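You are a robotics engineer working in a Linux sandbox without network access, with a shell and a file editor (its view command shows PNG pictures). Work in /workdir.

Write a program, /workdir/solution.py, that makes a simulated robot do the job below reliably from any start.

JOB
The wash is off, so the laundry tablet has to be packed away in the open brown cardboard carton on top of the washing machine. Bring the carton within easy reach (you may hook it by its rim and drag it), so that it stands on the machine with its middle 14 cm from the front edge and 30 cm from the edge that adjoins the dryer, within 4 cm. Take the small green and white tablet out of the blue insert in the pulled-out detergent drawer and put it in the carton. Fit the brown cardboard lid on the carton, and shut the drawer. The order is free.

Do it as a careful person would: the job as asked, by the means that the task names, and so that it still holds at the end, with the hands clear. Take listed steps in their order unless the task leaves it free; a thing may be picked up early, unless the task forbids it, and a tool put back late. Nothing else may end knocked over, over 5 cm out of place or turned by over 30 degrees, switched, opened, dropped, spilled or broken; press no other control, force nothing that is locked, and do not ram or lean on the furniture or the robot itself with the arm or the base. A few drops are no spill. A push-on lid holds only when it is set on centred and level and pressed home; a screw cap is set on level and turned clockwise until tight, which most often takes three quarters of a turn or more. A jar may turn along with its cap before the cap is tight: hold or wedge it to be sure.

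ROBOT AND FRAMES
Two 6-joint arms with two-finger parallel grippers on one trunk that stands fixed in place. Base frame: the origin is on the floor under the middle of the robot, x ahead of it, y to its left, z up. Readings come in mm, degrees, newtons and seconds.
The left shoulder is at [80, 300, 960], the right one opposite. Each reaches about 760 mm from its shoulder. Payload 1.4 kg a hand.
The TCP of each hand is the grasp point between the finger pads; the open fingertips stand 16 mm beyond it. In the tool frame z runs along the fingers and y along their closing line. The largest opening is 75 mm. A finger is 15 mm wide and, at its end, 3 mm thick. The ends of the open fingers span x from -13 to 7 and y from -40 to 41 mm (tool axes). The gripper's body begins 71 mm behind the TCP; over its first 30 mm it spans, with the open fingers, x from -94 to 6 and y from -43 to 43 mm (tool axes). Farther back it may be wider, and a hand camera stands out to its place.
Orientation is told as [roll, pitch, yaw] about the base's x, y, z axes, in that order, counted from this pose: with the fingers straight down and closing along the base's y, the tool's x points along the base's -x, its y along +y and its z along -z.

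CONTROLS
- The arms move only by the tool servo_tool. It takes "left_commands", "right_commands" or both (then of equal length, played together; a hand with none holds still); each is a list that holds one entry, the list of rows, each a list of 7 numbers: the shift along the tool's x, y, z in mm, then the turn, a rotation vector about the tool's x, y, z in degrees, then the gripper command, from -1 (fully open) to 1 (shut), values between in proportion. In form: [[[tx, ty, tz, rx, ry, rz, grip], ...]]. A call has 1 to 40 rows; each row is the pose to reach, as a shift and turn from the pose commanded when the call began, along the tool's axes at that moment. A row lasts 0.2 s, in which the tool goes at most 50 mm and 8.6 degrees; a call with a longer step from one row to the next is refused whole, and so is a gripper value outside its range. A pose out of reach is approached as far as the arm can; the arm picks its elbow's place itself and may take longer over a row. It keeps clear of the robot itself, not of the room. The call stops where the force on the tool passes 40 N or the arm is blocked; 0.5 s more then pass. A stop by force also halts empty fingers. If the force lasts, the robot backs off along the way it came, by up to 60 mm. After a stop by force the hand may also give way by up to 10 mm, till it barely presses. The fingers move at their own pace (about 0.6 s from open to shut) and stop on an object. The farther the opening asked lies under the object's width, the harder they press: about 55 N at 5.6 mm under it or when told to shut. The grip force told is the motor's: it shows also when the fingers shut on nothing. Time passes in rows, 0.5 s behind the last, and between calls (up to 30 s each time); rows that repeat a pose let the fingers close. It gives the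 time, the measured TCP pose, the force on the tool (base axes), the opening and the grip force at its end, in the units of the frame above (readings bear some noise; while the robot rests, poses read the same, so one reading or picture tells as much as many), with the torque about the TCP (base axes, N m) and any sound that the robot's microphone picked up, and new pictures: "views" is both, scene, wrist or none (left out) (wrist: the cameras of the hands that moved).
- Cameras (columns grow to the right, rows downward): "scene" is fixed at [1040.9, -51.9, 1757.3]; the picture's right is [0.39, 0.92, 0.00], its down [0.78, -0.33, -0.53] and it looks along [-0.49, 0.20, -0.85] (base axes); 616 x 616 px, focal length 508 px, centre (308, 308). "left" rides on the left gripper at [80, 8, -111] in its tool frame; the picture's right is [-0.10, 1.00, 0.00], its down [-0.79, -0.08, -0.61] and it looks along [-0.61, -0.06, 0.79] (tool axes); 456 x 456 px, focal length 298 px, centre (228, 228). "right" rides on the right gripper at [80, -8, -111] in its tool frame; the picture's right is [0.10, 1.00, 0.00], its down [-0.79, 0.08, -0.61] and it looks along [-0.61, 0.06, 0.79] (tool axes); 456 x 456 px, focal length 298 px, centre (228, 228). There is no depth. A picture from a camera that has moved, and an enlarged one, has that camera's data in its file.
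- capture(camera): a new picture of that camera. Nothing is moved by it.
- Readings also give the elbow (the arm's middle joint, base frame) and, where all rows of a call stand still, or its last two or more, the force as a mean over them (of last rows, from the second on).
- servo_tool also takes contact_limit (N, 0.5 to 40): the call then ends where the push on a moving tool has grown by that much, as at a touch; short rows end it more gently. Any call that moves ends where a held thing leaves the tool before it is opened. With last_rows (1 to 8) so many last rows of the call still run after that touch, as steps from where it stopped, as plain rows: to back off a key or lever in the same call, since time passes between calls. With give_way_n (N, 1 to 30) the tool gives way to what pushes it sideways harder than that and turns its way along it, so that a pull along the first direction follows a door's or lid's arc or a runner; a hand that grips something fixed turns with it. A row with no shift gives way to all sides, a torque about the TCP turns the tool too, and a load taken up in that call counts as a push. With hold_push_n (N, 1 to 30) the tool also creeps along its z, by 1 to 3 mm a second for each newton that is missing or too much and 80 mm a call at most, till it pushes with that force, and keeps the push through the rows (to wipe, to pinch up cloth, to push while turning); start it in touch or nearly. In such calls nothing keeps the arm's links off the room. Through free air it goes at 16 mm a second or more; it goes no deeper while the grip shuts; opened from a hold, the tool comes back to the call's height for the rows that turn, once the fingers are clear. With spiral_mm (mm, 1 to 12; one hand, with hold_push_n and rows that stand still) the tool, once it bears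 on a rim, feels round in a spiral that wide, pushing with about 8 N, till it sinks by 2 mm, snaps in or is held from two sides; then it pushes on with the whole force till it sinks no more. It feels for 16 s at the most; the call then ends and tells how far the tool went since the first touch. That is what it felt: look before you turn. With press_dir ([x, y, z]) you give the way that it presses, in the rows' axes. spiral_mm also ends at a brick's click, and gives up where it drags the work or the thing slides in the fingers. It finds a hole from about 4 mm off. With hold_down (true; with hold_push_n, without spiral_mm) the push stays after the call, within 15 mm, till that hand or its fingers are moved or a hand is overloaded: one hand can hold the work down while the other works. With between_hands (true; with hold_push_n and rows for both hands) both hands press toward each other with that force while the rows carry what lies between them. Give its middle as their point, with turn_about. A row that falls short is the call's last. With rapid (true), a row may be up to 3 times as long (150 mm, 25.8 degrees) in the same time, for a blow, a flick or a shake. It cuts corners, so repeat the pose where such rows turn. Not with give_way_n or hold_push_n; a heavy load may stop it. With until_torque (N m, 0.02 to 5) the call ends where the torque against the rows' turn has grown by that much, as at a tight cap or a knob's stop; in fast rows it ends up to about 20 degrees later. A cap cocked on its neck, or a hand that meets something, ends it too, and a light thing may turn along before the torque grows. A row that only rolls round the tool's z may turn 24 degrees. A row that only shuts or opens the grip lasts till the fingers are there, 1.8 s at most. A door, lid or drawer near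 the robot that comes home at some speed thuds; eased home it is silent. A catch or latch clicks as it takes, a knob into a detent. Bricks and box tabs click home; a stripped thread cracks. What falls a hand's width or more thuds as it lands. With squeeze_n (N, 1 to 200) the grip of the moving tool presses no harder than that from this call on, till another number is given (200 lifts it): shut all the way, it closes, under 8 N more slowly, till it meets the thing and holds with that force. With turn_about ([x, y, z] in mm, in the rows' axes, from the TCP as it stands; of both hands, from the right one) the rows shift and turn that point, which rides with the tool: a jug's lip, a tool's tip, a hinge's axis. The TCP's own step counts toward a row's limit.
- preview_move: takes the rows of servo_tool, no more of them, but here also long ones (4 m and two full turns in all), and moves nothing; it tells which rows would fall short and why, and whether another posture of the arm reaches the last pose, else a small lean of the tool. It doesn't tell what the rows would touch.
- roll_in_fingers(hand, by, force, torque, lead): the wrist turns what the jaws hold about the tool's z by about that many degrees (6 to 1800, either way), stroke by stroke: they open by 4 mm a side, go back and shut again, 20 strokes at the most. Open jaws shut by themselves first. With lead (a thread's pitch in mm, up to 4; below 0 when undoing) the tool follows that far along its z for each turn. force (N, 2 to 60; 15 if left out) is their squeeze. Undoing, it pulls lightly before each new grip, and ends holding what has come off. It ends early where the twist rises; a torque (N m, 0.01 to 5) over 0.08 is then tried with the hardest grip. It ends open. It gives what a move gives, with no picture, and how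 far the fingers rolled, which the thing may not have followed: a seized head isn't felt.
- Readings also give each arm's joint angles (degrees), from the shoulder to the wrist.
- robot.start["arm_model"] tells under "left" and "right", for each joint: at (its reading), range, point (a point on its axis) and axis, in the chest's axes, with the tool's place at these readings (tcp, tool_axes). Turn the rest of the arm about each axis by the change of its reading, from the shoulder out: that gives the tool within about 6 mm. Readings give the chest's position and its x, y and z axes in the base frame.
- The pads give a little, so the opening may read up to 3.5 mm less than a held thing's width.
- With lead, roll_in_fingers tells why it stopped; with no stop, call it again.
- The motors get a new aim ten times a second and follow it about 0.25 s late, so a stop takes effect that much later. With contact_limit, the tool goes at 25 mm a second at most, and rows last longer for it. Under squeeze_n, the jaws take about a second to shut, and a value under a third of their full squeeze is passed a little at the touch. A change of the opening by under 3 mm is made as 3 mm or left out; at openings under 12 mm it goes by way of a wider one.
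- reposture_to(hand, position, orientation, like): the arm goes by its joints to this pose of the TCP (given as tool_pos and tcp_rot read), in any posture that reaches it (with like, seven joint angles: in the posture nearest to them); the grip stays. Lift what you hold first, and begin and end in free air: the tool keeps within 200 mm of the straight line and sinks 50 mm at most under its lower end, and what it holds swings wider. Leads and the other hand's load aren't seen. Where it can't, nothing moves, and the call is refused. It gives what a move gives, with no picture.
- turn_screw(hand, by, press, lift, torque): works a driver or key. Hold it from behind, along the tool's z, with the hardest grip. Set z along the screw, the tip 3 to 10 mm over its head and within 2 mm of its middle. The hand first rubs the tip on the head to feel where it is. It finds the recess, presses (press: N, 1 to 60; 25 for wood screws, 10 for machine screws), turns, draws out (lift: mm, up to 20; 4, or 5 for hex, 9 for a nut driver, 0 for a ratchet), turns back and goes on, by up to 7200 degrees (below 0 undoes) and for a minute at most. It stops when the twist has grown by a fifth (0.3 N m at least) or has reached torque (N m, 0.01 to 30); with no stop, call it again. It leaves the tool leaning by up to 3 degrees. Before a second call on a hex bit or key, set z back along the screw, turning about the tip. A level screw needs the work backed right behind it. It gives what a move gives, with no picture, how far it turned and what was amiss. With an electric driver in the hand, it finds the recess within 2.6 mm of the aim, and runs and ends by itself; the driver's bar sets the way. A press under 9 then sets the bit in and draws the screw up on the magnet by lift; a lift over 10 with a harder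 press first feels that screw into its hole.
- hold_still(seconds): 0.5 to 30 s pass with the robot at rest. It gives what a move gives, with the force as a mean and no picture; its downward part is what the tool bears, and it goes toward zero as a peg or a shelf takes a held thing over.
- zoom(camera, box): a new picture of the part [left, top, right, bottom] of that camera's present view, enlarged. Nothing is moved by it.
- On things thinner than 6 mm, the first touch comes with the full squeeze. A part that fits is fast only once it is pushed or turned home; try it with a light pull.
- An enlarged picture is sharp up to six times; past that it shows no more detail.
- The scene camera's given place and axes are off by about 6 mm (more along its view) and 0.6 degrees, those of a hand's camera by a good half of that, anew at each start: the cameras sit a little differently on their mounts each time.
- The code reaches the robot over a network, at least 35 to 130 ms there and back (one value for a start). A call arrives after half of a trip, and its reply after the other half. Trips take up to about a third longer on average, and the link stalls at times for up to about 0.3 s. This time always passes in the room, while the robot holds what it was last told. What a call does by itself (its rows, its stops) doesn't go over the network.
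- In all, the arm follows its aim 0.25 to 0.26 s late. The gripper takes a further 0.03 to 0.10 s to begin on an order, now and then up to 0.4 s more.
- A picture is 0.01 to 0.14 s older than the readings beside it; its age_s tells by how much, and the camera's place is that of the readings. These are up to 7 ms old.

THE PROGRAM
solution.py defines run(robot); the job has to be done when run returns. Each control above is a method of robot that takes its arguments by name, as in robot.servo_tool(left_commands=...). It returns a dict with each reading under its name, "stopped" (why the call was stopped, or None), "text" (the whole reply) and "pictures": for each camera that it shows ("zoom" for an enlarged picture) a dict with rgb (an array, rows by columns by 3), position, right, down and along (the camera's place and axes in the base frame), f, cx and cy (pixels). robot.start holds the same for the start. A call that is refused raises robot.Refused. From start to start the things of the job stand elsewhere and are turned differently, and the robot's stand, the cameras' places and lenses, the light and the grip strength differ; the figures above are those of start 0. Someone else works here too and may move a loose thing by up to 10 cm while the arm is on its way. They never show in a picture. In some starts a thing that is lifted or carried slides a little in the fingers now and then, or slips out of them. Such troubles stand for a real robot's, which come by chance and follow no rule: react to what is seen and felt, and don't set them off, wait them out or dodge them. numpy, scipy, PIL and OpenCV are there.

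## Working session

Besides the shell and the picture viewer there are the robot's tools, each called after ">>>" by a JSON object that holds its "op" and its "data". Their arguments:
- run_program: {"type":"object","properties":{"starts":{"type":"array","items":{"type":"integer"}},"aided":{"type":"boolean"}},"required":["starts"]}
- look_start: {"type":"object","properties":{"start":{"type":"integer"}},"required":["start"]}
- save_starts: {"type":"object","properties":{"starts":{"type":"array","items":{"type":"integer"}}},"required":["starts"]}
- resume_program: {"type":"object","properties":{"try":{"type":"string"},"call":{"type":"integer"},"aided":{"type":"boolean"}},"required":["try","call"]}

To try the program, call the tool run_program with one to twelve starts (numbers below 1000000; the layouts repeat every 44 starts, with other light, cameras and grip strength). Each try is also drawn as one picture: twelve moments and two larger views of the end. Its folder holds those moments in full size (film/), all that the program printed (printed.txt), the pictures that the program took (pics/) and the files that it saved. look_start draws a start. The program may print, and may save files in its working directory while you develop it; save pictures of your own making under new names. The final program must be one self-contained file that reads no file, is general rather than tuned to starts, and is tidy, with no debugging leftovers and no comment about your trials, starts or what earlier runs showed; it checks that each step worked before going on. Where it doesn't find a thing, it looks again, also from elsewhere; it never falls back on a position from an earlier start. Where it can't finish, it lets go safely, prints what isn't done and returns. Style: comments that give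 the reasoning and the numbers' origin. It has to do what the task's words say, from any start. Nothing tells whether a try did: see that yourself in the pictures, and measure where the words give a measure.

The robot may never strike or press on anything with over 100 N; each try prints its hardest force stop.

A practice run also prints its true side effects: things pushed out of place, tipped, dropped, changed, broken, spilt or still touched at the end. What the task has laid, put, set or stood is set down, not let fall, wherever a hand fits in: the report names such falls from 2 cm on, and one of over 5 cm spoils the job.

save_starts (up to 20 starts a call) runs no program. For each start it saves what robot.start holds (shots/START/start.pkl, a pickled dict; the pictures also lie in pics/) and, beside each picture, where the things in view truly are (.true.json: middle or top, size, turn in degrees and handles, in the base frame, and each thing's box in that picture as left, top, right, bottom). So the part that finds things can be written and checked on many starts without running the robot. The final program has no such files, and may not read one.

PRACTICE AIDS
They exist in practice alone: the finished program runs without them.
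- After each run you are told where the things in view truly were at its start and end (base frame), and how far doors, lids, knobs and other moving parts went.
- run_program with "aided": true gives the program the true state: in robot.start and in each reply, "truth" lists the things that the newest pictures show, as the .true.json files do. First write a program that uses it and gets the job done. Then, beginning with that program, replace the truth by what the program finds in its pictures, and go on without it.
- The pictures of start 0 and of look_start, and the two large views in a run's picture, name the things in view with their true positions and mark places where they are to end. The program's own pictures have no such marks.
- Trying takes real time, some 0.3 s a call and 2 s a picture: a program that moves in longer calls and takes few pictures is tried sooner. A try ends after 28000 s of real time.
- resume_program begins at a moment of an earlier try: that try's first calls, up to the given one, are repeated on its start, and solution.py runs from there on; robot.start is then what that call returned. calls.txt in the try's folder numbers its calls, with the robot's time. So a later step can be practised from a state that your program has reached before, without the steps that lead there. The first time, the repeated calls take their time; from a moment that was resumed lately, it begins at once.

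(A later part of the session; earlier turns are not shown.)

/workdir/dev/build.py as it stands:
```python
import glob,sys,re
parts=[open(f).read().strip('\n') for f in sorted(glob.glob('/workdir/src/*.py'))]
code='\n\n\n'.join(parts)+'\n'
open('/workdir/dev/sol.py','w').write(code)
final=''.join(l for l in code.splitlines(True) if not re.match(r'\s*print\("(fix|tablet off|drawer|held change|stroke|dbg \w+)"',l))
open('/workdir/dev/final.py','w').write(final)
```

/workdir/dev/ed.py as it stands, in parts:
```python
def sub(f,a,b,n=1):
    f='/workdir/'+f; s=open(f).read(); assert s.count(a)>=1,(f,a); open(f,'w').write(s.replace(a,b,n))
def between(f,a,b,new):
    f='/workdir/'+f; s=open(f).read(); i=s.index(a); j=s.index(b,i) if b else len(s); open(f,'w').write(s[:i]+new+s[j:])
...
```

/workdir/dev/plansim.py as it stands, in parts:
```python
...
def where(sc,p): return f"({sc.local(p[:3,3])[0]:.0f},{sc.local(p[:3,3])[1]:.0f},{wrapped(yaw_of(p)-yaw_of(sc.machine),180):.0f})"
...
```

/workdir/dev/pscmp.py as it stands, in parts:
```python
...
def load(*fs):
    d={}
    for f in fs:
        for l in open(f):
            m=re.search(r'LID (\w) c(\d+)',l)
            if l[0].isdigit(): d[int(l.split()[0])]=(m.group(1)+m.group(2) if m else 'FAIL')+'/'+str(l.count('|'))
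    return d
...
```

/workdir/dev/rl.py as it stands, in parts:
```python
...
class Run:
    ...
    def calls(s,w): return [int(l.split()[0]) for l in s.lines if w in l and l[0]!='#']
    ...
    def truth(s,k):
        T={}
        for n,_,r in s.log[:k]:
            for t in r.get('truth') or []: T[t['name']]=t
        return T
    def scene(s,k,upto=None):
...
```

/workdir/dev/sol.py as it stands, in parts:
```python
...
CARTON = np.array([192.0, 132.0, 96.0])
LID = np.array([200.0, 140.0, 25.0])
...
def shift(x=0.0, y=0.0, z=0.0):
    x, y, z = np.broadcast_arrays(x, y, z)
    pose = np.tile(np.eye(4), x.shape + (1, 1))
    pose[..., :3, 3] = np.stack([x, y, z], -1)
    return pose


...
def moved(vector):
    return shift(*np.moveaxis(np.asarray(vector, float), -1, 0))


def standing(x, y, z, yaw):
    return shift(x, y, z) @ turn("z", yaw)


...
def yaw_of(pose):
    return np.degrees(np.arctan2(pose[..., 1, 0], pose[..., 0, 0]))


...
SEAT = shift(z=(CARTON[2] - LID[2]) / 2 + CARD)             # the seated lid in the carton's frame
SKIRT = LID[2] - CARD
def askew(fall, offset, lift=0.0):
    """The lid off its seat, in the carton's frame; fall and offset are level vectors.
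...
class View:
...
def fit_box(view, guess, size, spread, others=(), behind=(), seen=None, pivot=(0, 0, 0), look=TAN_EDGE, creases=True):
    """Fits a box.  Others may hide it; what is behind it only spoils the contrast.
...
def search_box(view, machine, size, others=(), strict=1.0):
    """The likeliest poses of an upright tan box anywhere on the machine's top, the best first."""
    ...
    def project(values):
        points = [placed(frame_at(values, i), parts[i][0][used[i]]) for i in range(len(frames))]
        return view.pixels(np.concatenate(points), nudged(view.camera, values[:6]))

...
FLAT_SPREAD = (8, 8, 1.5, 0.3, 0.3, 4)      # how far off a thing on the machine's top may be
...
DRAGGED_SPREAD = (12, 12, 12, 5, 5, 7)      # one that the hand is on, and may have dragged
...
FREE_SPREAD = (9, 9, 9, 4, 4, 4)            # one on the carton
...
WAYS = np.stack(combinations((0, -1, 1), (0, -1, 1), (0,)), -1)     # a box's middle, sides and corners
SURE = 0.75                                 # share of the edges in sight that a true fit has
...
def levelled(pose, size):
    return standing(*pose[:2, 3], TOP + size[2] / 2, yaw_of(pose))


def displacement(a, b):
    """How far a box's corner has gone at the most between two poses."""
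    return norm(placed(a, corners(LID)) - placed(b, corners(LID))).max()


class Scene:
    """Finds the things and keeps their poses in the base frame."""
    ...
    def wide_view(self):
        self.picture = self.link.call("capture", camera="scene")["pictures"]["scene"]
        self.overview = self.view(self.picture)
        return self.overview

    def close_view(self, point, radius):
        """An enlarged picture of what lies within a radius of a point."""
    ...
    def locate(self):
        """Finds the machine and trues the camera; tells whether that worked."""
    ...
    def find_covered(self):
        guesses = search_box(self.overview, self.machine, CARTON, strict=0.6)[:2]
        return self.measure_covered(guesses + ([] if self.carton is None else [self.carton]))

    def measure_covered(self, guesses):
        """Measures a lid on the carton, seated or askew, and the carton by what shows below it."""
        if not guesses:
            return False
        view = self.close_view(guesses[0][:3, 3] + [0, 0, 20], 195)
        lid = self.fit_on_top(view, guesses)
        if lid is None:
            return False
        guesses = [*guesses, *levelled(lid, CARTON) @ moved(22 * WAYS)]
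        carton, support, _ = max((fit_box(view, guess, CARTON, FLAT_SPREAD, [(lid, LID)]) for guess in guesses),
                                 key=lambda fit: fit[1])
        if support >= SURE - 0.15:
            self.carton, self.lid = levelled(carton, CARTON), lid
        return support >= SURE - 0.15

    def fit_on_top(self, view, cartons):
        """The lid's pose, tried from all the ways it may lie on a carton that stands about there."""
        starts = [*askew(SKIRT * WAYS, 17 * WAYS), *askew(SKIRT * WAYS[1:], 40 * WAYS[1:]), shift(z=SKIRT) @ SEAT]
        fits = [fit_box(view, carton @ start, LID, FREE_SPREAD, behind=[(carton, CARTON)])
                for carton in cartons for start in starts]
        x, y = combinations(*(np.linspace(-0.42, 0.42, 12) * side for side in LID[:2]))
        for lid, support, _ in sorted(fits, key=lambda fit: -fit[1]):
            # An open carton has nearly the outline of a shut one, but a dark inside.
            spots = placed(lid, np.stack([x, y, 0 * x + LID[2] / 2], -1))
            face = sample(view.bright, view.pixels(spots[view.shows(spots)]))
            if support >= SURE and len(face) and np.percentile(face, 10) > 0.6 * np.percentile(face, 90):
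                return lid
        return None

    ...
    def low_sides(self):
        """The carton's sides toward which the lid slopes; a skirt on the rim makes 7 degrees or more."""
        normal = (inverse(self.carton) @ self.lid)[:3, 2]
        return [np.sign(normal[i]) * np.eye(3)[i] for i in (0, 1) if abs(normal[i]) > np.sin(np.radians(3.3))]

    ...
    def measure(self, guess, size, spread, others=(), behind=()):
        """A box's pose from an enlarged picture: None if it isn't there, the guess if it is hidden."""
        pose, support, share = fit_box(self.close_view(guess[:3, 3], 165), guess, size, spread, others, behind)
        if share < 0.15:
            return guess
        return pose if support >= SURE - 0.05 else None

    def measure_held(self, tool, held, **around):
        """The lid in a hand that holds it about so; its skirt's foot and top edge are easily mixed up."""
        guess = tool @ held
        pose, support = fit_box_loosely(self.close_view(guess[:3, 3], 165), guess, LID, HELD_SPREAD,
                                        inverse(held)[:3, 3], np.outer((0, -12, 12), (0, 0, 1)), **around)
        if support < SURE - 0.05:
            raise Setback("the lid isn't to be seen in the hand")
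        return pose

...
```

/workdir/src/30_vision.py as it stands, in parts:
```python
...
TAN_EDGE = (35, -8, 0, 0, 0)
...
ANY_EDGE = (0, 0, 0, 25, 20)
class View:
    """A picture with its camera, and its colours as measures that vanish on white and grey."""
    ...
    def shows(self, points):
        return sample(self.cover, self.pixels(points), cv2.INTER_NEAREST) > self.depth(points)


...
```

View /workdir/runs/065_start499/pics/103_zoom.png

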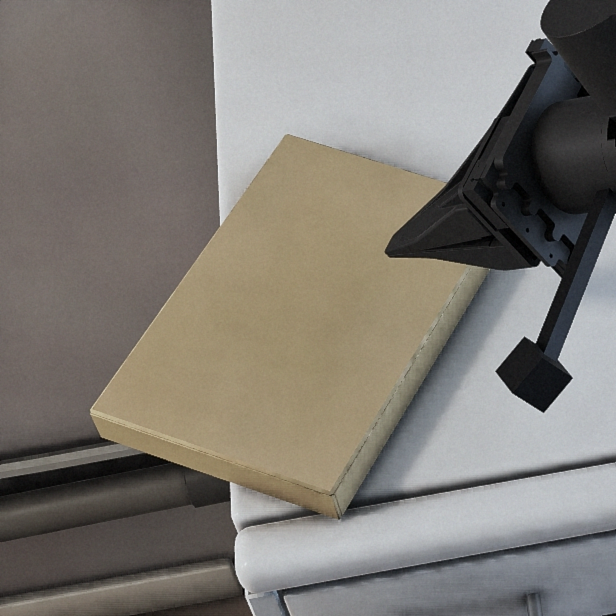

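```bash
cd /workdir/runs/066_start513; ls pics | grep png | tail -46 | tr '\n' ' '; python3 -c "
from PIL import Image, ImageDraw
import glob
fs=sorted(glob.glob('pics/*.png'))[-36:-24]
m=Image.new('RGB',(1680,1260))
for i,f in enumerate(fs):
    im=Image.open(f).convert('RGB').resize((420,420)); ImageDraw.Draw(im).text((3,3),f,fill='red'); m.paste(im,(i%4*420,i//4*420))
m.save('/workdir/dev/m.png')"
```

```text
154_zoom.png 157_zoom.png 161_zoom.png 163_zoom.png 168_scene.png 169_zoom.png 170_zoom.png 171_zoom.png 174_zoom.png 176_left.png 183_zoom.png 184_zoom.png 186_zoom.png 190_zoom.png 191_zoom.png 199_zoom.png 200_scene.png 201_zoom.png 205_scene.png 206_zoom.png 209_scene.png 210_zoom.png 213_scene.png 214_zoom.png 217_scene.png 218_zoom.png 221_scene.png 222_zoom.png 225_scene.png 226_zoom.png 229_scene.png 230_zoom.png 234_scene.png 235_zoom.png 238_scene.png 239_zoom.png 242_scene.png 243_zoom.png 246_scene.png 247_zoom.png 250_scene.png 251_zoom.png 254_scene.png 255_zoom.png 258_scene.png 259_zoom.png 
```

View /workdir/dev/m.png

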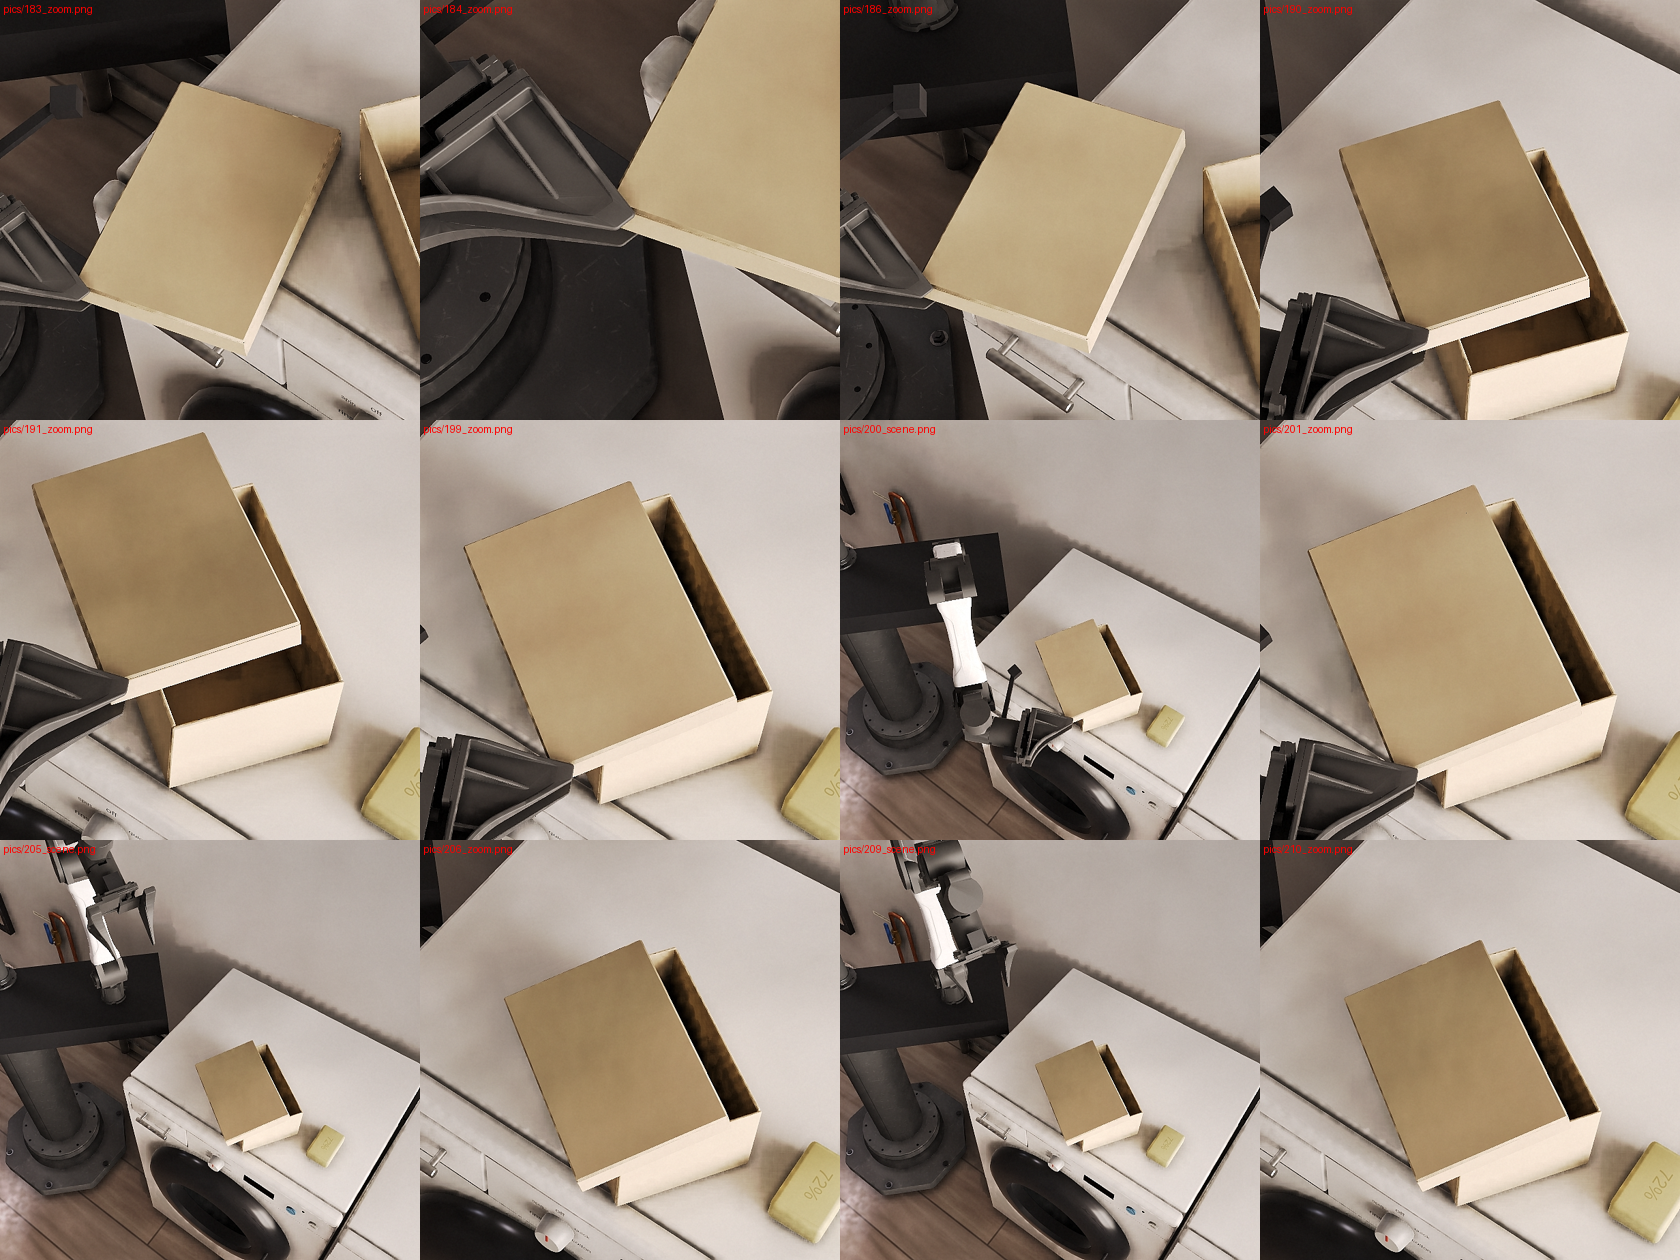

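```bash
cd /workdir/dev; ls *.py | tr '\n' ' '; cat ../runs/066_start513/pics/206_zoom.json | head -c 600; echo; cat ../runs/066_start513/pics/205_scene.json | head -c 400; ls ../runs/066_start513/pics | head -20 | tr '\n' ' '; sed -n '/^def fit_box(/,/^def search_box/p' ../src/30_vision.py; grep -n "def askew" -A12 ../src/*.py; grep -n "^def \|^class " viz.py
```

```text
build.py e1.py e2.py e3.py ed.py exp.py fake.py final.py final_046.py final_052.py final_055.py final_059.py final_061.py final_065.py fit0.py geo.py geo2.py geo3.py judge.py kin.py mkset.py mont.py pics.py plansim.py probe.py pscmp.py replay.py rl.py sheet.py sl.py sol.py solution_wrap.py st.py t1.py t10.py t11.py t12.py t13.py t13lib.py t14.py t15.py t16.py t17.py t18.py t19.py t2.py t20.py t21.py t22.py t23.py t24.py t25.py t26.py t27.py t28.py t29.py t3.py t30.py t31.py t32.py t33.py t34.py t35.py t36.py t37.py t38.py t39.py t4.py t40.py t41.py t42.py t43.py t44.py t45.py t46.py t47.py t48.py t49.py t5.py t50.py t6.py t7.py t8.py t9.py tab.py toy.py toy2.py toy3.py toy4.py tv.py unused.py v1.py v2.py v3.py v4.py v5.py var.py viz.py wrap.py {"position": [1044.1, 403.0, 1932.4], "right": [0.1542, 0.988, 0.0], "down": [0.8016, -0.1251, -0.5847], "along": [-0.5777, 0.0902, -0.8113], "f": 1889.4, "cx": 176.0, "cy": 180.8, "age_s": 0.076}
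{"position": [1044.1, 403.0, 1932.4], "right": [0.1542, 0.988, 0.0], "down": [0.8016, -0.1251, -0.5847], "along": [-0.5777, 0.0902, -0.8113], "f": 794.4, "cx": 308.0, "cy": 308.0, "age_s": 0.106}000_left.json 000_left.png 000_right.json 000_right.png 000_scene.json 000_scene.png 001_left.json 001_left.png 003_right.json 003_right.png 005_scene.json 005_scene.png 009_scene.json 009_scene.png 010_scene.json 010_scene.png 011_zoom.json 011_zoom.png 012_zoom.json 012_zoom.png def fit_box(view, guess, size, spread, others=(), behind=(), seen=None, pivot=(0, 0, 0), look=TAN_EDGE, creases=True):
    """Fits a box.  Others may hide it; what is behind it only spoils the contrast.

    The spread counts about a pivot in the box's frame, and the edges in sight are those of the
    pose seen.  Gives the pose, the share of these that bear it out, and the share in sight.
    """
    seen = guess if seen is None else seen
    ends, side, crease = box_sight(view.eye, seen, size)
    middles = view.pixels(ends.mean(1))

    def over(boxes):
        mask = np.zeros(view.cover.shape, np.float32)
        for box in boxes:
            mask[view.outline(*box)] = 1
        return sample(cv2.dilate(mask, np.ones((7, 7))), middles) > 0

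    local, faint = placed(inverse(seen), ends), over(behind)
    level, foot = np.abs(local[:, 1, 2] - local[:, 0, 2]) < 1, local[:, 0, 2] < 1 - size[2] / 2
    local[crease, :, :2] *= 1 - 2 * BEVEL / size[:2]
    looks = np.where(((side == 0) | faint)[:, None], ANY_EDGE, np.outer(side, look))
    wanted = ((side != 0) | (crease & level & creases)) & ~(faint & level & foot)
    used = wanted & view.shows(ends).all(1) & ~over(others)
    if used.sum() < 6:
        return guess, 0.0, 0.0
    frame, local = guess @ moved(pivot), local[used] - pivot
    step, support = fit_edges(view, lambda x: view.pixels(placed(nudged(frame, x), local)), looks[used], spread)
    return nudged(frame, step) @ inverse(moved(pivot)), support.mean(), used.sum() / wanted.sum()


def fit_box_loosely(view, guess, size, spread, pivot, steps, **options):
    """Fits a box that may be so far off that it shows other edges than its guess would.

    The fit starts from several steps aside and is run again with the edges that then show.  Of
    fits that are borne out alike, the nearest is taken.  Gives the pose and its support.
    """
    fits = []
    for start in moved(steps) @ guess:
        seen = fit_box(view, start, size, spread, pivot=pivot, **options)[0]
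        pose, support, _ = fit_box(view, start, size, spread, seen=seen, pivot=pivot, **options)
        off = step_between(guess @ moved(pivot), pose @ moved(pivot))
        fits.append((support - norm(off[:3]) / 250 - norm(off[3:]) / 200, pose, support))
    return max(fits, key=lambda fit: fit[0])[1:]


def search_box(view, machine, size, others=(), strict=1.0):
../src/10_head.py:152:def askew(fall, offset, lift=0.0):
../src/10_head.py-153-    """The lid off its seat, in the carton's frame; fall and offset are level vectors.
../src/10_head.py-154-
../src/10_head.py-155-    It slopes by fall across the carton and lies lift above the rim at its lowest side or corner.
../src/10_head.py-156-    """
../src/10_head.py-157-    slope = np.degrees(np.arctan(fall / (CARTON - np.abs(offset))))
../src/10_head.py-158-    corner = np.sign(fall) * CARTON / 2 + [0, 0, LID[2] / 2 - CARD]
../src/10_head.py-159-    return (SEAT @ moved(corner + [0, 0, lift]) @ turn("y", slope[..., 0]) @ turn("x", -slope[..., 1])
../src/10_head.py-160-            @ moved(offset - corner))
3:def proj(c,P):
6:def box_edges(cen,size,yaw):
14:def draw(im,c,E,col=(255,0,0),sc=1):
18:def truth_overlay(c,truth):
23:def grid(ims,out,n=3,sz=None):
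29:def load(i):
```

```bash
cd /workdir/dev; cat pics.py; echo ------; cat replay.py | head -40; sed -n '/^def fit_edges(/,/^def box_sight/p' ../src/30_vision.py
```

```text
import sys,pickle,glob
sys.path.insert(0,'/workdir/dev')
import viz
d=glob.glob(f'/workdir/runs/{int(sys.argv[1]):03d}_*')[0]
log=pickle.load(open(d+'/log.pkl','rb'))
ims=[list(log[int(k)-1][2]['pictures'].values())[0]['rgb'] for k in sys.argv[2:]]
viz.grid(ims,'/tmp/p.png',n=min(len(ims),3 if len(ims)!=4 else 2),sz=616 if len(ims)<5 else 480)
------
"replays a logged step with the present code, as long as it makes the same calls"
from t18 import *
import sol
class Ended(Exception): pass
def replay(name,k):
    r,j=state(name,k)
    class R:
        class Refused(Exception): pass
        n=k-1
        def __getattr__(s,f):
            def call(**a):
                if s.n>=len(r.log) or r.log[s.n][0]!=f: raise Ended(s.n+1)
                s.n+=1; return r.log[s.n-1][2]
            return call
    j.link.robot=R(); return r,j
def fit_edges(view, project, looks, spread):
    """Finds the parameters that lay a model's edge pieces on the picture's edges.

    project gives the pieces' pixel ends for some parameters, and spread is how far from zero
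    each parameter may well be.  Random draws find the right valley and ever narrower weighted
    least squares its bottom.  Gives the parameters and how well each piece is borne out (0 to 1).
    """
    spread = np.asarray(spread, float)
    unit, best = np.eye(len(spread)), np.zeros(len(spread))
    draws = np.random.default_rng(0).normal(size=(3000, len(spread))) * np.linspace(0, 1.3, 3000)[:, None]
    for coarse in (True, False, False):
        ends = project(best * spread)
        normals = edge_normals(ends)
        slopes = np.stack([100 * ((project((best + 0.01 * e) * spread) - ends).mean(1) * normals).sum(1)
                           for e in unit], 1)
        reach = np.clip(2.5 * norm(slopes).max(), 5, 70) if coarse else 5
        offsets = np.arange(-reach - 3, reach + 3, 0.5)
        strength = edge_strength(view, ends, looks, offsets)
        before, after = np.roll(strength, 1, 1), np.roll(strength, -1, 1)
        peak = (strength >= before) & (strength > after) & (strength > 0.25) & (np.abs(offsets) < reach + 1)
        place = offsets + peak * 0.25 * (before - after) / np.minimum(before + after - 2 * strength, -1e-9)
        worth = peak * strength / (0.6 + strength)
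        keep = np.argsort(-worth, 1)[:, :6]
        place, worth = np.take_along_axis(place, keep, 1), np.take_along_axis(worth, keep, 1)

        def pull(steps, width):
            miss = place - (steps @ slopes.T)[..., None]
            return worth * np.exp(-0.5 * (miss / width) ** 2)

        def merit(steps, width):
            return pull(steps, width).max(-1).sum(-1) - 0.5 * ((best + steps) ** 2).sum(-1)

        widest = max(reach / 8, 1.5)
        steps = draws[np.argsort(-merit(draws, widest))[:25]] if coarse else 0 * draws[:1]
        for width in np.geomspace(widest, 0.9, 12 if coarse else 4):
            weights = pull(steps, width)
            total = weights.sum(-1)
            aim = (weights * place).sum(-1) / (total + 1e-9)
            trust = total / (total + 0.2) / (0.6 * width) ** 2
            steps = np.linalg.solve(np.einsum("sn,ni,nj->sij", trust, slopes, slopes) + unit,
                                    ((trust * aim) @ slopes - best)[..., None])[..., 0]
        step = steps[np.argmax(merit(steps, 1.2))]
        support = pull(step, 1.5).max(-1)
        best = best + step
    return best * spread, np.minimum(support / 0.45, 1)


def fit_box(view, guess, size, spread, others=(), behind=(), seen=None, pivot=(0, 0, 0), look=TAN_EDGE, creases=True):
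    """Fits a box.  Others may hide it; what is behind it only spoils the contrast.

    The spread counts about a pivot in the box's frame, and the edges in sight are those of the
    pose seen.  Gives the pose, the share of these that bear it out, and the share in sight.
    """
    seen = guess if seen is None else seen
    ends, side, crease = box_sight(view.eye, seen, size)
    middles = view.pixels(ends.mean(1))

    def over(boxes):
        mask = np.zeros(view.cover.shape, np.float32)
        for box in boxes:
            mask[view.outline(*box)] = 1
        return sample(cv2.dilate(mask, np.ones((7, 7))), middles) > 0

    local, faint = placed(inverse(seen), ends), over(behind)
    level, foot = np.abs(local[:, 1, 2] - local[:, 0, 2]) < 1, local[:, 0, 2] < 1 - size[2] / 2
    local[crease, :, :2] *= 1 - 2 * BEVEL / size[:2]
    looks = np.where(((side == 0) | faint)[:, None], ANY_EDGE, np.outer(side, look))
    wanted = ((side != 0) | (crease & level & creases)) & ~(faint & level & foot)
    used = wanted & view.shows(ends).all(1) & ~over(others)
    if used.sum() < 6:
        return guess, 0.0, 0.0
    frame, local = guess @ moved(pivot), local[used] - pivot
    step, support = fit_edges(view, lambda x: view.pixels(placed(nudged(frame, x), local)), looks[used], spread)
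    return nudged(frame, step) @ inverse(moved(pivot)), support.mean(), used.sum() / wanted.sum()


def fit_box_loosely(view, guess, size, spread, pivot, steps, **options):
    """Fits a box that may be so far off that it shows other edges than its guess would.

    The fit starts from several steps aside and is run again with the edges that then show.  Of
    fits that are borne out alike, the nearest is taken.  Gives the pose and its support.
    """
    fits = []
    for start in moved(steps) @ guess:
        seen = fit_box(view, start, size, spread, pivot=pivot, **options)[0]
        pose, support, _ = fit_box(view, start, size, spread, seen=seen, pivot=pivot, **options)
        off = step_between(guess @ moved(pivot), pose @ moved(pivot))
        fits.append((support - norm(off[:3]) / 250 - norm(off[3:]) / 200, pose, support))
    return max(fits, key=lambda fit: fit[0])[1:]


def search_box(view, machine, size, others=(), strict=1.0):
    """The likeliest poses of an upright tan box anywhere on the machine's top, the best first."""
    vote = view.cardboard(strict)
    for box in others:
        vote[view.outline(*box)] = 0
    x, y = combinations(np.arange(LEFT - 10, RIGHT + 60, 10.0), np.arange(FRONT, BACK + 20, 10.0))
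    spots = placed(machine, np.stack([x, y, 0 * x + TOP + size[2] / 2], -1))
    spots = spots[sample(vote, view.pixels(spots)) >= 0]
    if not len(spots):
        return []
    index, yaw = combinations(np.arange(len(spots)), np.arange(0, 180, 7.5))
    poses = standing(*spots[index].T, yaw)
    body = np.stack(combinations(*[np.linspace(-0.42, 0.42, n) for n in (5, 4, 2)]), -1) * size
    score = np.nan_to_num(sample(vote, view.pixels(placed(poses, body)))).mean(-1)
    keep = np.argsort(-score)[:2500]
    poses, score = poses[keep], score[keep]
    ends, side, _ = box_sight(view.eye, poses, size)
    ends = view.pixels(ends)
    inward = edge_normals(ends) * side[..., None] * 7 * view.focal / view.depth(poses[0, :3, 3])
    inside, outside = (np.nan_to_num(sample(vote, ends.mean(-2) + sign * inward)) for sign in (1, -1))
    score = score + ((inside - outside) * (side != 0)).sum(-1) / (side != 0).sum(-1)
    found = []
    for pose in poses[np.argsort(-score)[:200]]:
        if all(norm(pose[:3, 3] - other[:3, 3]) > 25 or abs(wrapped(yaw_of(pose) - yaw_of(other), 180)) > 20
               for other in found):
            found.append(pose)
    return found[:4]


def fit_tablet(view, patch, floor):
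    """The tablet's pose on a floor, from the patch that its green half makes in the picture.

    One that has fallen may lie on any of its long faces.  Also gives the match between the patch
    and the green that this pose would show, which is about 0.8 for a tablet in full sight.
    """
    spot = view.on_level(patch.mean(0), floor + TABLET[2])
    if not 50 < view.depth(spot) < 2000:    # that floor lies behind the camera, or near its horizon
        return moved(spot), 0.0
    cells = np.stack(combinations(*(np.arange(1 - side / 2, side / 2, 2) for side in TABLET)), -1)      # 2 mm cubes
    faces = np.sign(cells) * (np.abs(cells) > TABLET / 2 - 2)
    cells, faces = (part[(cells[:, 2] > 0) & faces.any(1)] for part in (cells, faces))
    roll, yaw = combinations((0, 90, 180, 270), np.arange(0, 180, 2))
    axes, heights = turn("z", yaw) @ turn("x", roll), floor + np.where(roll % 180, TABLET[1], TABLET[2]) / 2
    sight, cell = (view.eye - spot) @ axes[:, :3, :3] / view.depth(spot), 2 * view.focal / view.depth(spot)
    areas = np.maximum(faces * sight[:, None], 0).sum(-1) * cell ** 2
    middles = np.einsum("pn,pni->pi", areas, placed(axes, cells)) / areas.sum(-1)[:, None]
    poses = moved(view.on_level(patch.mean(0), (heights + middles[:, 2])[:, None]) - middles) @ axes
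    mask = np.zeros(view.cover.shape, np.float32)
    mask[tuple(patch.astype(int).T[::-1])] = 1
    mask = cv2.GaussianBlur(mask, (0, 0), 1.5 * cell)       # else all that fits inside would do alike
    common = (areas * np.nan_to_num(sample(mask, view.pixels(placed(poses, cells))))).sum(-1)
    match = common / (areas.sum(-1) + len(patch) - common)
    best = np.argmax(match + 0.1 * (roll == 0))
    return poses[best], match[best]


def machine_edges(eye):
    """Edge pieces of the machine and the open drawer, and their looks, for an eye in its frame.

    Seen from above, each edge has its bright or blue side to the right.
    """
    h = INSERT_HALF
    lines = [((LEFT, BACK, 849), (RIGHT, BACK, 849), BRIGHT_EDGE),
             ((RIGHT, 118, 848), (LEFT, 118, 848), BRIGHT_EDGE),        # the groove behind the fascia
             ((LEFT, 113, 846), (RIGHT, 113, 846), BRIGHT_EDGE),
             ((RIGHT, BACK, 846), (RIGHT, 120, 846), BRIGHT_EDGE),
             ((486, 120, 848), (486, 520, 848), BRIGHT_EDGE),           # the dryer's edge
             ((-PANEL_HALF, -71, 818), (PANEL_HALF, -71, 818), BRIGHT_EDGE)]
    if eye[0] > LEFT:
        lines.append(((LEFT, 120, 850), (LEFT, BACK, 850), BRIGHT_EDGE))
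    ring = [(-h, -h), (-h, h), (h, h), (h, -h)]
    for a, b in zip(ring, ring[1:] + ring[:1]):
        out = np.add(a, b) / (2 * h)
        if out @ eye[:2] < h:               # the rim is the insert's outline on its far sides
            lines.append(((*(0.85 * np.array(a) + 0.15 * h * out), INSERT_RIM),
                          (*(0.85 * np.array(b) + 0.15 * h * out), INSERT_RIM), BLUE_EDGE))
    cuts = [pieces(a, b, 35) for a, b, _ in lines]
    return np.concatenate(cuts), np.array([line[2] for line, cut in zip(lines, cuts) for _ in cut], float)


def robot_edges(eye):
    """The outline of the robot's beam and posts, which are darker than the room."""
    ends, side, _ = box_sight(eye, *block(*BEAM))
    cuts = [np.where(side[:, None, None] > 0, ends, ends[:, ::-1])[side != 0]]
    for x, radius, low, high in POSTS:
        across = np.cross([x, 0, 0] - eye, [0, 0, 1])
        across *= radius / norm(across)
        cuts += [pieces([x, 0, low] - across, [x, 0, high] - across),
                 pieces([x, 0, high] + across, [x, 0, low] + across)]
    ends = np.concatenate(cuts)
    return ends, np.tile(-np.array(BRIGHT_EDGE), (len(ends), 1))


def find_mount(view, tool, gap):
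    """The true pose of a hand's camera in the tool's frame, by the outline of the dark, open fingers.

    That outline is the mean over many pictures: a finger's slanted inner edge and its outer one.
    """
    lines = (((-35.6, 0, -28.5), (-7.8, 0, 12.5)), ((7, 2.3, 15.5), (7.3, 7.1, -13.1)),
             ((7.3, 7.1, -13.1), (8.3, 20.8, -48.5)))
    finger = np.concatenate([pieces(a, b, 9) for a, b in lines]) + [0, gap / 2, 0]
    ends = placed(tool, np.concatenate([finger, finger[:, ::-1] * [1, -1, 1]]))
    error, support = fit_edges(view, lambda step: view.pixels(ends, nudged(view.camera, step)),
                               np.tile(-np.array(BRIGHT_EDGE), (len(ends), 1)), [3.5] * 3 + [0.35] * 3)
    return inverse(tool) @ nudged(view.camera, error * (support.mean() > 0.6))


def find_machine(view):
    """The machine's pose: the blue insert gives its place, and its edges the way it faces."""
    smooth = cv2.GaussianBlur(view.blue, (0, 0), 1.5)
    best, best_score = None, 0.5
    for patch in blobs(cv2.morphologyEx(np.uint8(smooth > 0.09), cv2.MORPH_CLOSE, np.ones((9, 9))))[:3]:
        spot = view.on_level(patch.mean(0), (INSERT_FLOOR + INSERT_RIM) / 2)
        if len(patch) < (50 * view.focal / view.depth(spot)) ** 2 or norm(spot[:2]) > 1200:
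            continue                        # too small for the insert, or far out of reach
        for pose in standing(spot[0], spot[1], 0, np.arange(0, 360, 5.0)):
            ends, looks = machine_edges(placed(inverse(pose), [view.eye])[0])
            used = view.shows(placed(pose, ends)).all(1)
            if used.sum() < 20:
                continue
            step, support = fit_edges(view, lambda s: view.pixels(placed(nudged(pose, s), ends[used])),
                                      looks[used], [12, 12, 5, 0.4, 0.4, 3])
            score = support.sum() / (len(support) + 15)     # a few pieces may be borne out by chance
            if score > best_score:
                best, best_score = nudged(pose, step * [1, 1, 0, 0, 0, 1]), score
    return best


def calibrate(view, machine, boxes):
    """The camera's error and the machine's pose, from one fit to all straight edges in sight.

    The machine's top and the boxes on it fix the camera's height and lean; the robot's own frame
    ties it to the base frame.
    """
    frames = [np.eye(4), machine] + [pose for pose, _ in boxes]
    parts = [robot_edges(view.eye), machine_edges(placed(inverse(machine), [view.eye])[0])]
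    for pose, size in boxes:
        ends, side, _ = box_sight(view.eye, pose, size)
        parts.append((placed(inverse(pose), ends[side != 0]), side[side != 0, None] * np.array(TAN_EDGE)))
    used = [view.shows(placed(frame, ends)).all(1) for frame, (ends, _) in zip(frames, parts)]

    def frame_at(values, i):
        x, y, yaw = values[3 + 3 * i:6 + 3 * i] if i else (0, 0, 0)
        return nudged(frames[i], np.array([x, y, 0, 0, 0, yaw]))

    def project(values):
        points = [placed(frame_at(values, i), parts[i][0][used[i]]) for i in range(len(frames))]
        return view.pixels(np.concatenate(points), nudged(view.camera, values[:6]))

    looks = np.concatenate([part[1][keep] for part, keep in zip(parts, used)])
    # The things were found with the camera as told, so they line up as they are, and only the
    # robot may be far off.  The search therefore starts from joint shifts of camera and things.
    mix = np.eye(3 + 3 * len(frames))
    for i in range(1, len(frames)):
        lever = frames[i][:3, 3] - view.eye
        mix[3 + 3 * i:5 + 3 * i, :2] = np.eye(2)
        mix[3 + 3 * i:6 + 3 * i, 5] = np.radians(-lever[1]), np.radians(lever[0]), 1
        drop = view.eye[2] - TOP
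        mix[3 + 3 * i:5 + 3 * i, 2] = lever[:2] / drop
        mix[3 + 3 * i, 4], mix[4 + 3 * i, 3] = -np.radians(drop), np.radians(drop)
    spread = [5, 5, 5, 0.4, 0.4, 0.4] + [4, 4, 0.6] * (len(frames) - 1)
    values, _ = fit_edges(view, lambda v: project(mix @ v), looks, spread)
    values = mix @ values
    return values[:6], frame_at(values, 1)
```

```bash
cd /workdir/dev; cat > ul.py <<'EOF'
"a scene from the pictures of an unaided run"
from rl import *
import json
from PIL import Image
def upic(run,name):
    p=f'/workdir/runs/{run}/pics/{name}'; d=json.load(open(p+'.json')); d['rgb']=np.array(Image.open(p+'.png').convert('RGB')); return d
def uscene(run):
    class L:
        queue=[]
        def call(s,name,**k): return {'pictures':{'scene' if name=='capture' else 'zoom':upic(run,s.queue.pop(0))}}
    l=L(); sc=Scene(l,{}); l.queue=['009_scene']; sc.locate(); return sc,l
EOF
cat > e2.py <<'EOF'
from ul import *
sc,l=uscene('066_start513')
l.queue=['205_scene','206_zoom']; sc.wide_view()
C=standing(448,599,898,11)
g=search_box(sc.overview,sc.machine,CARTON,strict=0.6)[:2]+[C]
print([(x[:2,3].round(),round(yaw_of(x))) for x in g])
view=sc.close_view(C[:3,3],195)
starts=[*askew(SKIRT * WAYS, 17 * WAYS), *askew(SKIRT * WAYS[1:], 40 * WAYS[1:]), shift(z=SKIRT) @ SEAT]
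fits=[fit_box(view,c@s,LID,FREE_SPREAD,behind=[(c,CARTON)]) for c in g for s in starts]
for p,s,sh in sorted(fits,key=lambda f:-f[1])[:8]: print(p[:3,3].round(),p[:3,2],round(s,2),round(sh,2))
lid=sc.fit_on_top(view,g); print(lid)
lid=max(fits,key=lambda f:f[1])[0] if lid is None else lid
for x in [*g,*levelled(lid,CARTON)@moved(22*WAYS)]:
    p,s,sh=fit_box(view,x,CARTON,FLAT_SPREAD,[(lid,LID)]); print(p[:3,3].round(),round(yaw_of(p)),round(s,2),round(sh,2))
EOF
OMP_NUM_THREADS=1 python3 e2.py
```

```text
[(array([432., 588.]), 23), (array([461., 602.]), 7), (array([448., 599.]), 11)]
[460. 563. 951.] [ 0.03 -0.23  0.97] 1.0 1.0
[456. 564. 944.] [ 0.04 -0.22  0.97] 1.0 1.0
[459. 563. 949.] [ 0.03 -0.23  0.97] 1.0 1.0
[458. 564. 948.] [ 0.03 -0.22  0.97] 1.0 1.0
[459. 564. 947.] [ 0.06 -0.22  0.97] 0.99 1.0
[455. 565. 943.] [ 0.04 -0.22  0.97] 0.97 1.0
[455. 565. 943.] [ 0.04 -0.22  0.97] 0.97 1.0
[455. 565. 943.] [ 0.04 -0.22  0.97] 0.93 1.0
[[  0.98  -0.17   0.03 460.15]
 [  0.17   0.96  -0.23 563.  ]
 [  0.01   0.23   0.97 951.19]
 [  0.     0.     0.     1.  ]]
[436. 593. 898.] 19 0.3 0.44
[446. 600. 897.] 11 0.57 0.47
[447. 600. 898.] 11 0.6 0.42
[455. 577. 898.] 10 0.47 0.42
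[458. 557. 898.] 10 0.34 0.61
[455. 572. 898.] 10 0.53 0.39
[443. 575. 898.] 10 0.42 0.47
[442. 554. 898.] 10 0.29 0.67
[444. 570. 898.] 10 0.5 0.39
[493. 584. 898.] 10 0.42 0.53
[496. 564. 898.] 11 0.38 0.72
[488. 608. 898.] 11 0.5 0.5
```

```bash
cd /workdir/dev; cat >> e2.py <<'EOF'
import sol
fe=sol.fit_edges; keep={}
def spy(view,project,looks,spread):
    st,su=fe(view,project,looks,spread); keep['e']=project(st); keep['s']=su; return st,su
sol.fit_edges=spy
fit_box(view,C,CARTON,FLAT_SPREAD,[(lid,LID)])
im=upic('066_start513','206_zoom')['rgb'].copy()
for e,s in zip(keep['e'],keep['s']): cv2.circle(im,tuple(int(v) for v in e.mean(0)),3,(0,200,0) if s>0.6 else (255,0,0),-1)
Image.fromarray(im).save('m.png')
EOF
OMP_NUM_THREADS=1 python3 e2.py >/dev/null; grep -n "TAN_EDGE.*=" -B1 -A3 ../src/30_vision.py | head -20; sed -n '/^def edge_strength/,/^def fit_edges/p' ../src/30_vision.py
```

```text
5-# a clear step's slope, in shares of white per pixel.
6:TAN_EDGE = (35, -8, 0, 0, 0)
7-BLUE_EDGE = (0, 25, 0, 0, 0)
8-BRIGHT_EDGE = (0, 0, 25, 0, 0)
9-ANY_EDGE = (0, 0, 0, 25, 20)
--
187-
188:def fit_box(view, guess, size, spread, others=(), behind=(), seen=None, pivot=(0, 0, 0), look=TAN_EDGE, creases=True):
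189-    """Fits a box.  Others may hide it; what is behind it only spoils the contrast.
190-
191-    The spread counts about a pivot in the box's frame, and the edges in sight are those of the
def edge_strength(view, ends, looks, offsets):
    """For each piece (pixel ends), how well the picture shows its kind of edge at each offset."""
    along = ends[:, :1] + (ends[:, 1:] - ends[:, :1]) * np.linspace(0, 1, 9)[:, None]
    spots = along[:, :, None] + edge_normals(ends)[:, None, None] * offsets[:, None]
    tan, blue, bright = (np.nan_to_num(2 * gaussian_filter1d(sample(image, spots).mean(1), 1.8, order=1))
                         for image in (view.tan, view.blue, view.bright))
    steps = np.stack([tan, blue, bright, np.abs(bright), np.abs(tan)], -1)
    return np.maximum(np.einsum("nok,nk->no", steps, looks), 0)


def fit_edges(view, project, looks, spread):
```

View /workdir/dev/m.png

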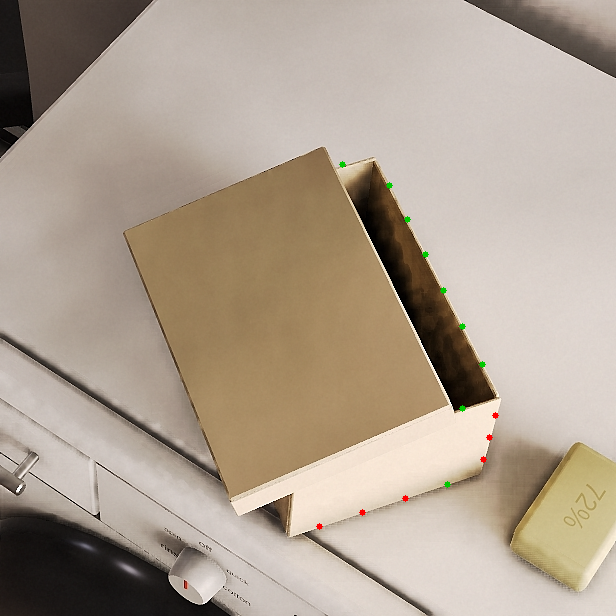

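```bash
cd /workdir/dev; sed -n 1,12p ../src/30_vision.py; cat > e1.py <<'EOF'
from ed import *
sub(V,"ANY_EDGE = (0, 0, 0, 25, 20)\n","ANY_EDGE = (0, 0, 0, 25, 20)\nGLARE_EDGE = (35, -8, 12, 12, 0)            # card that the light has bleached: more tan, or else brighter\n")
sub(V,"    looks = np.where(((side == 0) | faint)[:, None], ANY_EDGE, np.outer(side, look))",
"    signs = np.where([1, 1, 1, 0, 0], side[:, None], 1)\n    looks = np.where(((side == 0) | faint)[:, None], ANY_EDGE, signs * look)")
between(S,"        carton, support, _ = max((fit_box(view, guess, CARTON, FLAT_SPREAD, [(lid","    def fit_on_top",'''        # A lid that was laid up there and still lies there has a carton under it, however faintly that shows.
        for look, least in ((TAN_EDGE, SURE - 0.15), (GLARE_EDGE, SURE / 2 if self.covered else SURE)):
            fits = (fit_box(view, guess, CARTON, FLAT_SPREAD, [(lid, LID)], look=look) for guess in guesses)
            carton, support, _ = max(fits, key=lambda fit: fit[1])
            if support >= least:
                self.carton, self.lid = levelled(carton, CARTON), lid
                return True
        return False

''')
between(S,"        pose, support, share = fit_box(self.close_view(guess[:3, 3], 165), guess, size","    def measure_held",'''        view = self.close_view(guess[:3, 3], 165)
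        for look, least in ((TAN_EDGE, SURE - 0.05), (GLARE_EDGE, SURE + 0.05)):
            pose, support, share = fit_box(view, guess, size, spread, others, behind, look=look)
            if share < 0.15:
                return guess
            if support >= least:
                return pose
        return None

''')
EOF
python3 e1.py; python3 build.py
cat > e2.py <<'EOF'
from ul import *
import os
sc,l=uscene('066_start513')
l.queue=['205_scene','206_zoom']; sc.wide_view()
sc.carton=standing(448,599,898,11); sc.lid=sc.carton@SEAT
print(sc.find_covered(),sc.carton[:3,3],sc.lid[:3,3],sc.low_sides())
rows=[];fp=[]; rng=np.random.default_rng(0)
for d in sorted(glob.glob('/workdir/runs/0[456]*/log.pkl'))[::-1][:70]:
    name=d.split('/')[-2]
    try:
        r=Run(name); ks=r.calls('find_covered.measure_covered.close'); ka=r.calls('find_apart.measure')
        if not ks or not r.truth(4): continue
        sc=r.scene(ks[0])
    except Exception as e: continue
    for k in {ks[0],ks[-1]}:
        T=r.truth(k)['keepsake box']; C=standing(*T['centre'],T['yaw'])
        view=View(r.pic(k),sc.camera_error,sc.white)
        lid=sc.fit_on_top(view,[C])
        if lid is None: continue
        gs=[C,*levelled(lid,CARTON)@moved(22*WAYS)]
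        a,b=[max((fit_box(view,g,CARTON,FLAT_SPREAD,[(lid,LID)],look=look) for g in gs),key=lambda f:f[1]) for look in (TAN_EDGE,GLARE_EDGE)]
        rows.append((round(a[1],2),round(b[1],2),round(displacement(a[0],b[0]),1),name,k))
    for k,(n,size) in zip(ka[-2:],(('keepsake box',CARTON),('keepsake box lid',LID))):
        T=r.truth(k)[n]; view=View(r.pic(k),sc.camera_error,sc.white)
        for _ in range(4):
            a=rng.uniform(0,6.28); g=moved(rng.uniform(50,100)*np.array([np.cos(a),np.sin(a),0]))@standing(*T['centre'],T['yaw'])
            f=[fit_box(view,g,size,DRAGGED_SPREAD,look=look) for look in (TAN_EDGE,GLARE_EDGE)]
            fp.append([x[1]*(displacement(x[0],g)<28) for x in f])
rows.sort(); print(len(rows)); [print(x) for x in rows[:8]]; print(sorted(rows,key=lambda x:-x[2])[:6])
fp=np.array(fp); print(len(fp),np.sort(fp,0)[-5:].T)
EOF
OMP_NUM_THREADS=1 timeout 570 python3 e2.py
```

```text
# ---------------------------------------------------------------- pictures

# What an edge looks like, as weights on the step from outside to inside in tan, in blue and in
# brightness, and on a step of either sign in brightness and in tan.  A weight is the inverse of
# a clear step's slope, in shares of white per pixel.
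TAN_EDGE = (35, -8, 0, 0, 0)
BLUE_EDGE = (0, 25, 0, 0, 0)
BRIGHT_EDGE = (0, 0, 25, 0, 0)
ANY_EDGE = (0, 0, 0, 25, 20)


class View:
True [446.51 599.83 898.  ] [460.15 563.   951.19] [array([-0., -1., -0.])]
124
(np.float64(0.8), np.float64(1.0), np.float64(10.2), '042_start238', 170)
(np.float64(0.82), np.float64(1.0), np.float64(0.7), '063_start444', 344)
(np.float64(0.87), np.float64(1.0), np.float64(2.1), '062_start425', 199)
(np.float64(0.88), np.float64(1.0), np.float64(2.2), '058_start425', 191)
(np.float64(0.88), np.float64(1.0), np.float64(2.2), '062_start425', 231)
(np.float64(0.89), np.float64(1.0), np.float64(1.5), '063_start444', 374)
(np.float64(0.92), np.float64(1.0), np.float64(1.1), '058_start208', 169)
(np.float64(0.93), np.float64(1.0), np.float64(2.0), '043_start242', 182)
[(np.float64(0.93), np.float64(1.0), np.float64(13.4), '042_start238', 135), (np.float64(0.98), np.float64(1.0), np.float64(13.0), '048_start276', 185), (np.float64(0.8), np.float64(1.0), np.float64(10.2), '042_start238', 170), (np.float64(1.0), np.float64(1.0), np.float64(9.8), '043_start246', 217), (np.float64(1.0), np.float64(1.0), np.float64(9.2), '058_start161', 218), (np.float64(1.0), np.float64(1.0), np.float64(8.4), '042_start231', 242)]
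520 [[0.55 0.55 0.55 0.63 0.64]
 [0.58 0.59 0.61 0.62 0.65]]
```

```bash
cd /workdir/dev; awk 'length>120' final.py; python3 unused.py; grep -n "print(" final.py; cp final.py final_067.py; cp final.py ../solution.py
```

```text
2395:                print("Setback:", setback)
2409:        print("Not done: " + "; ".join(missing) if missing else "Done.")
```

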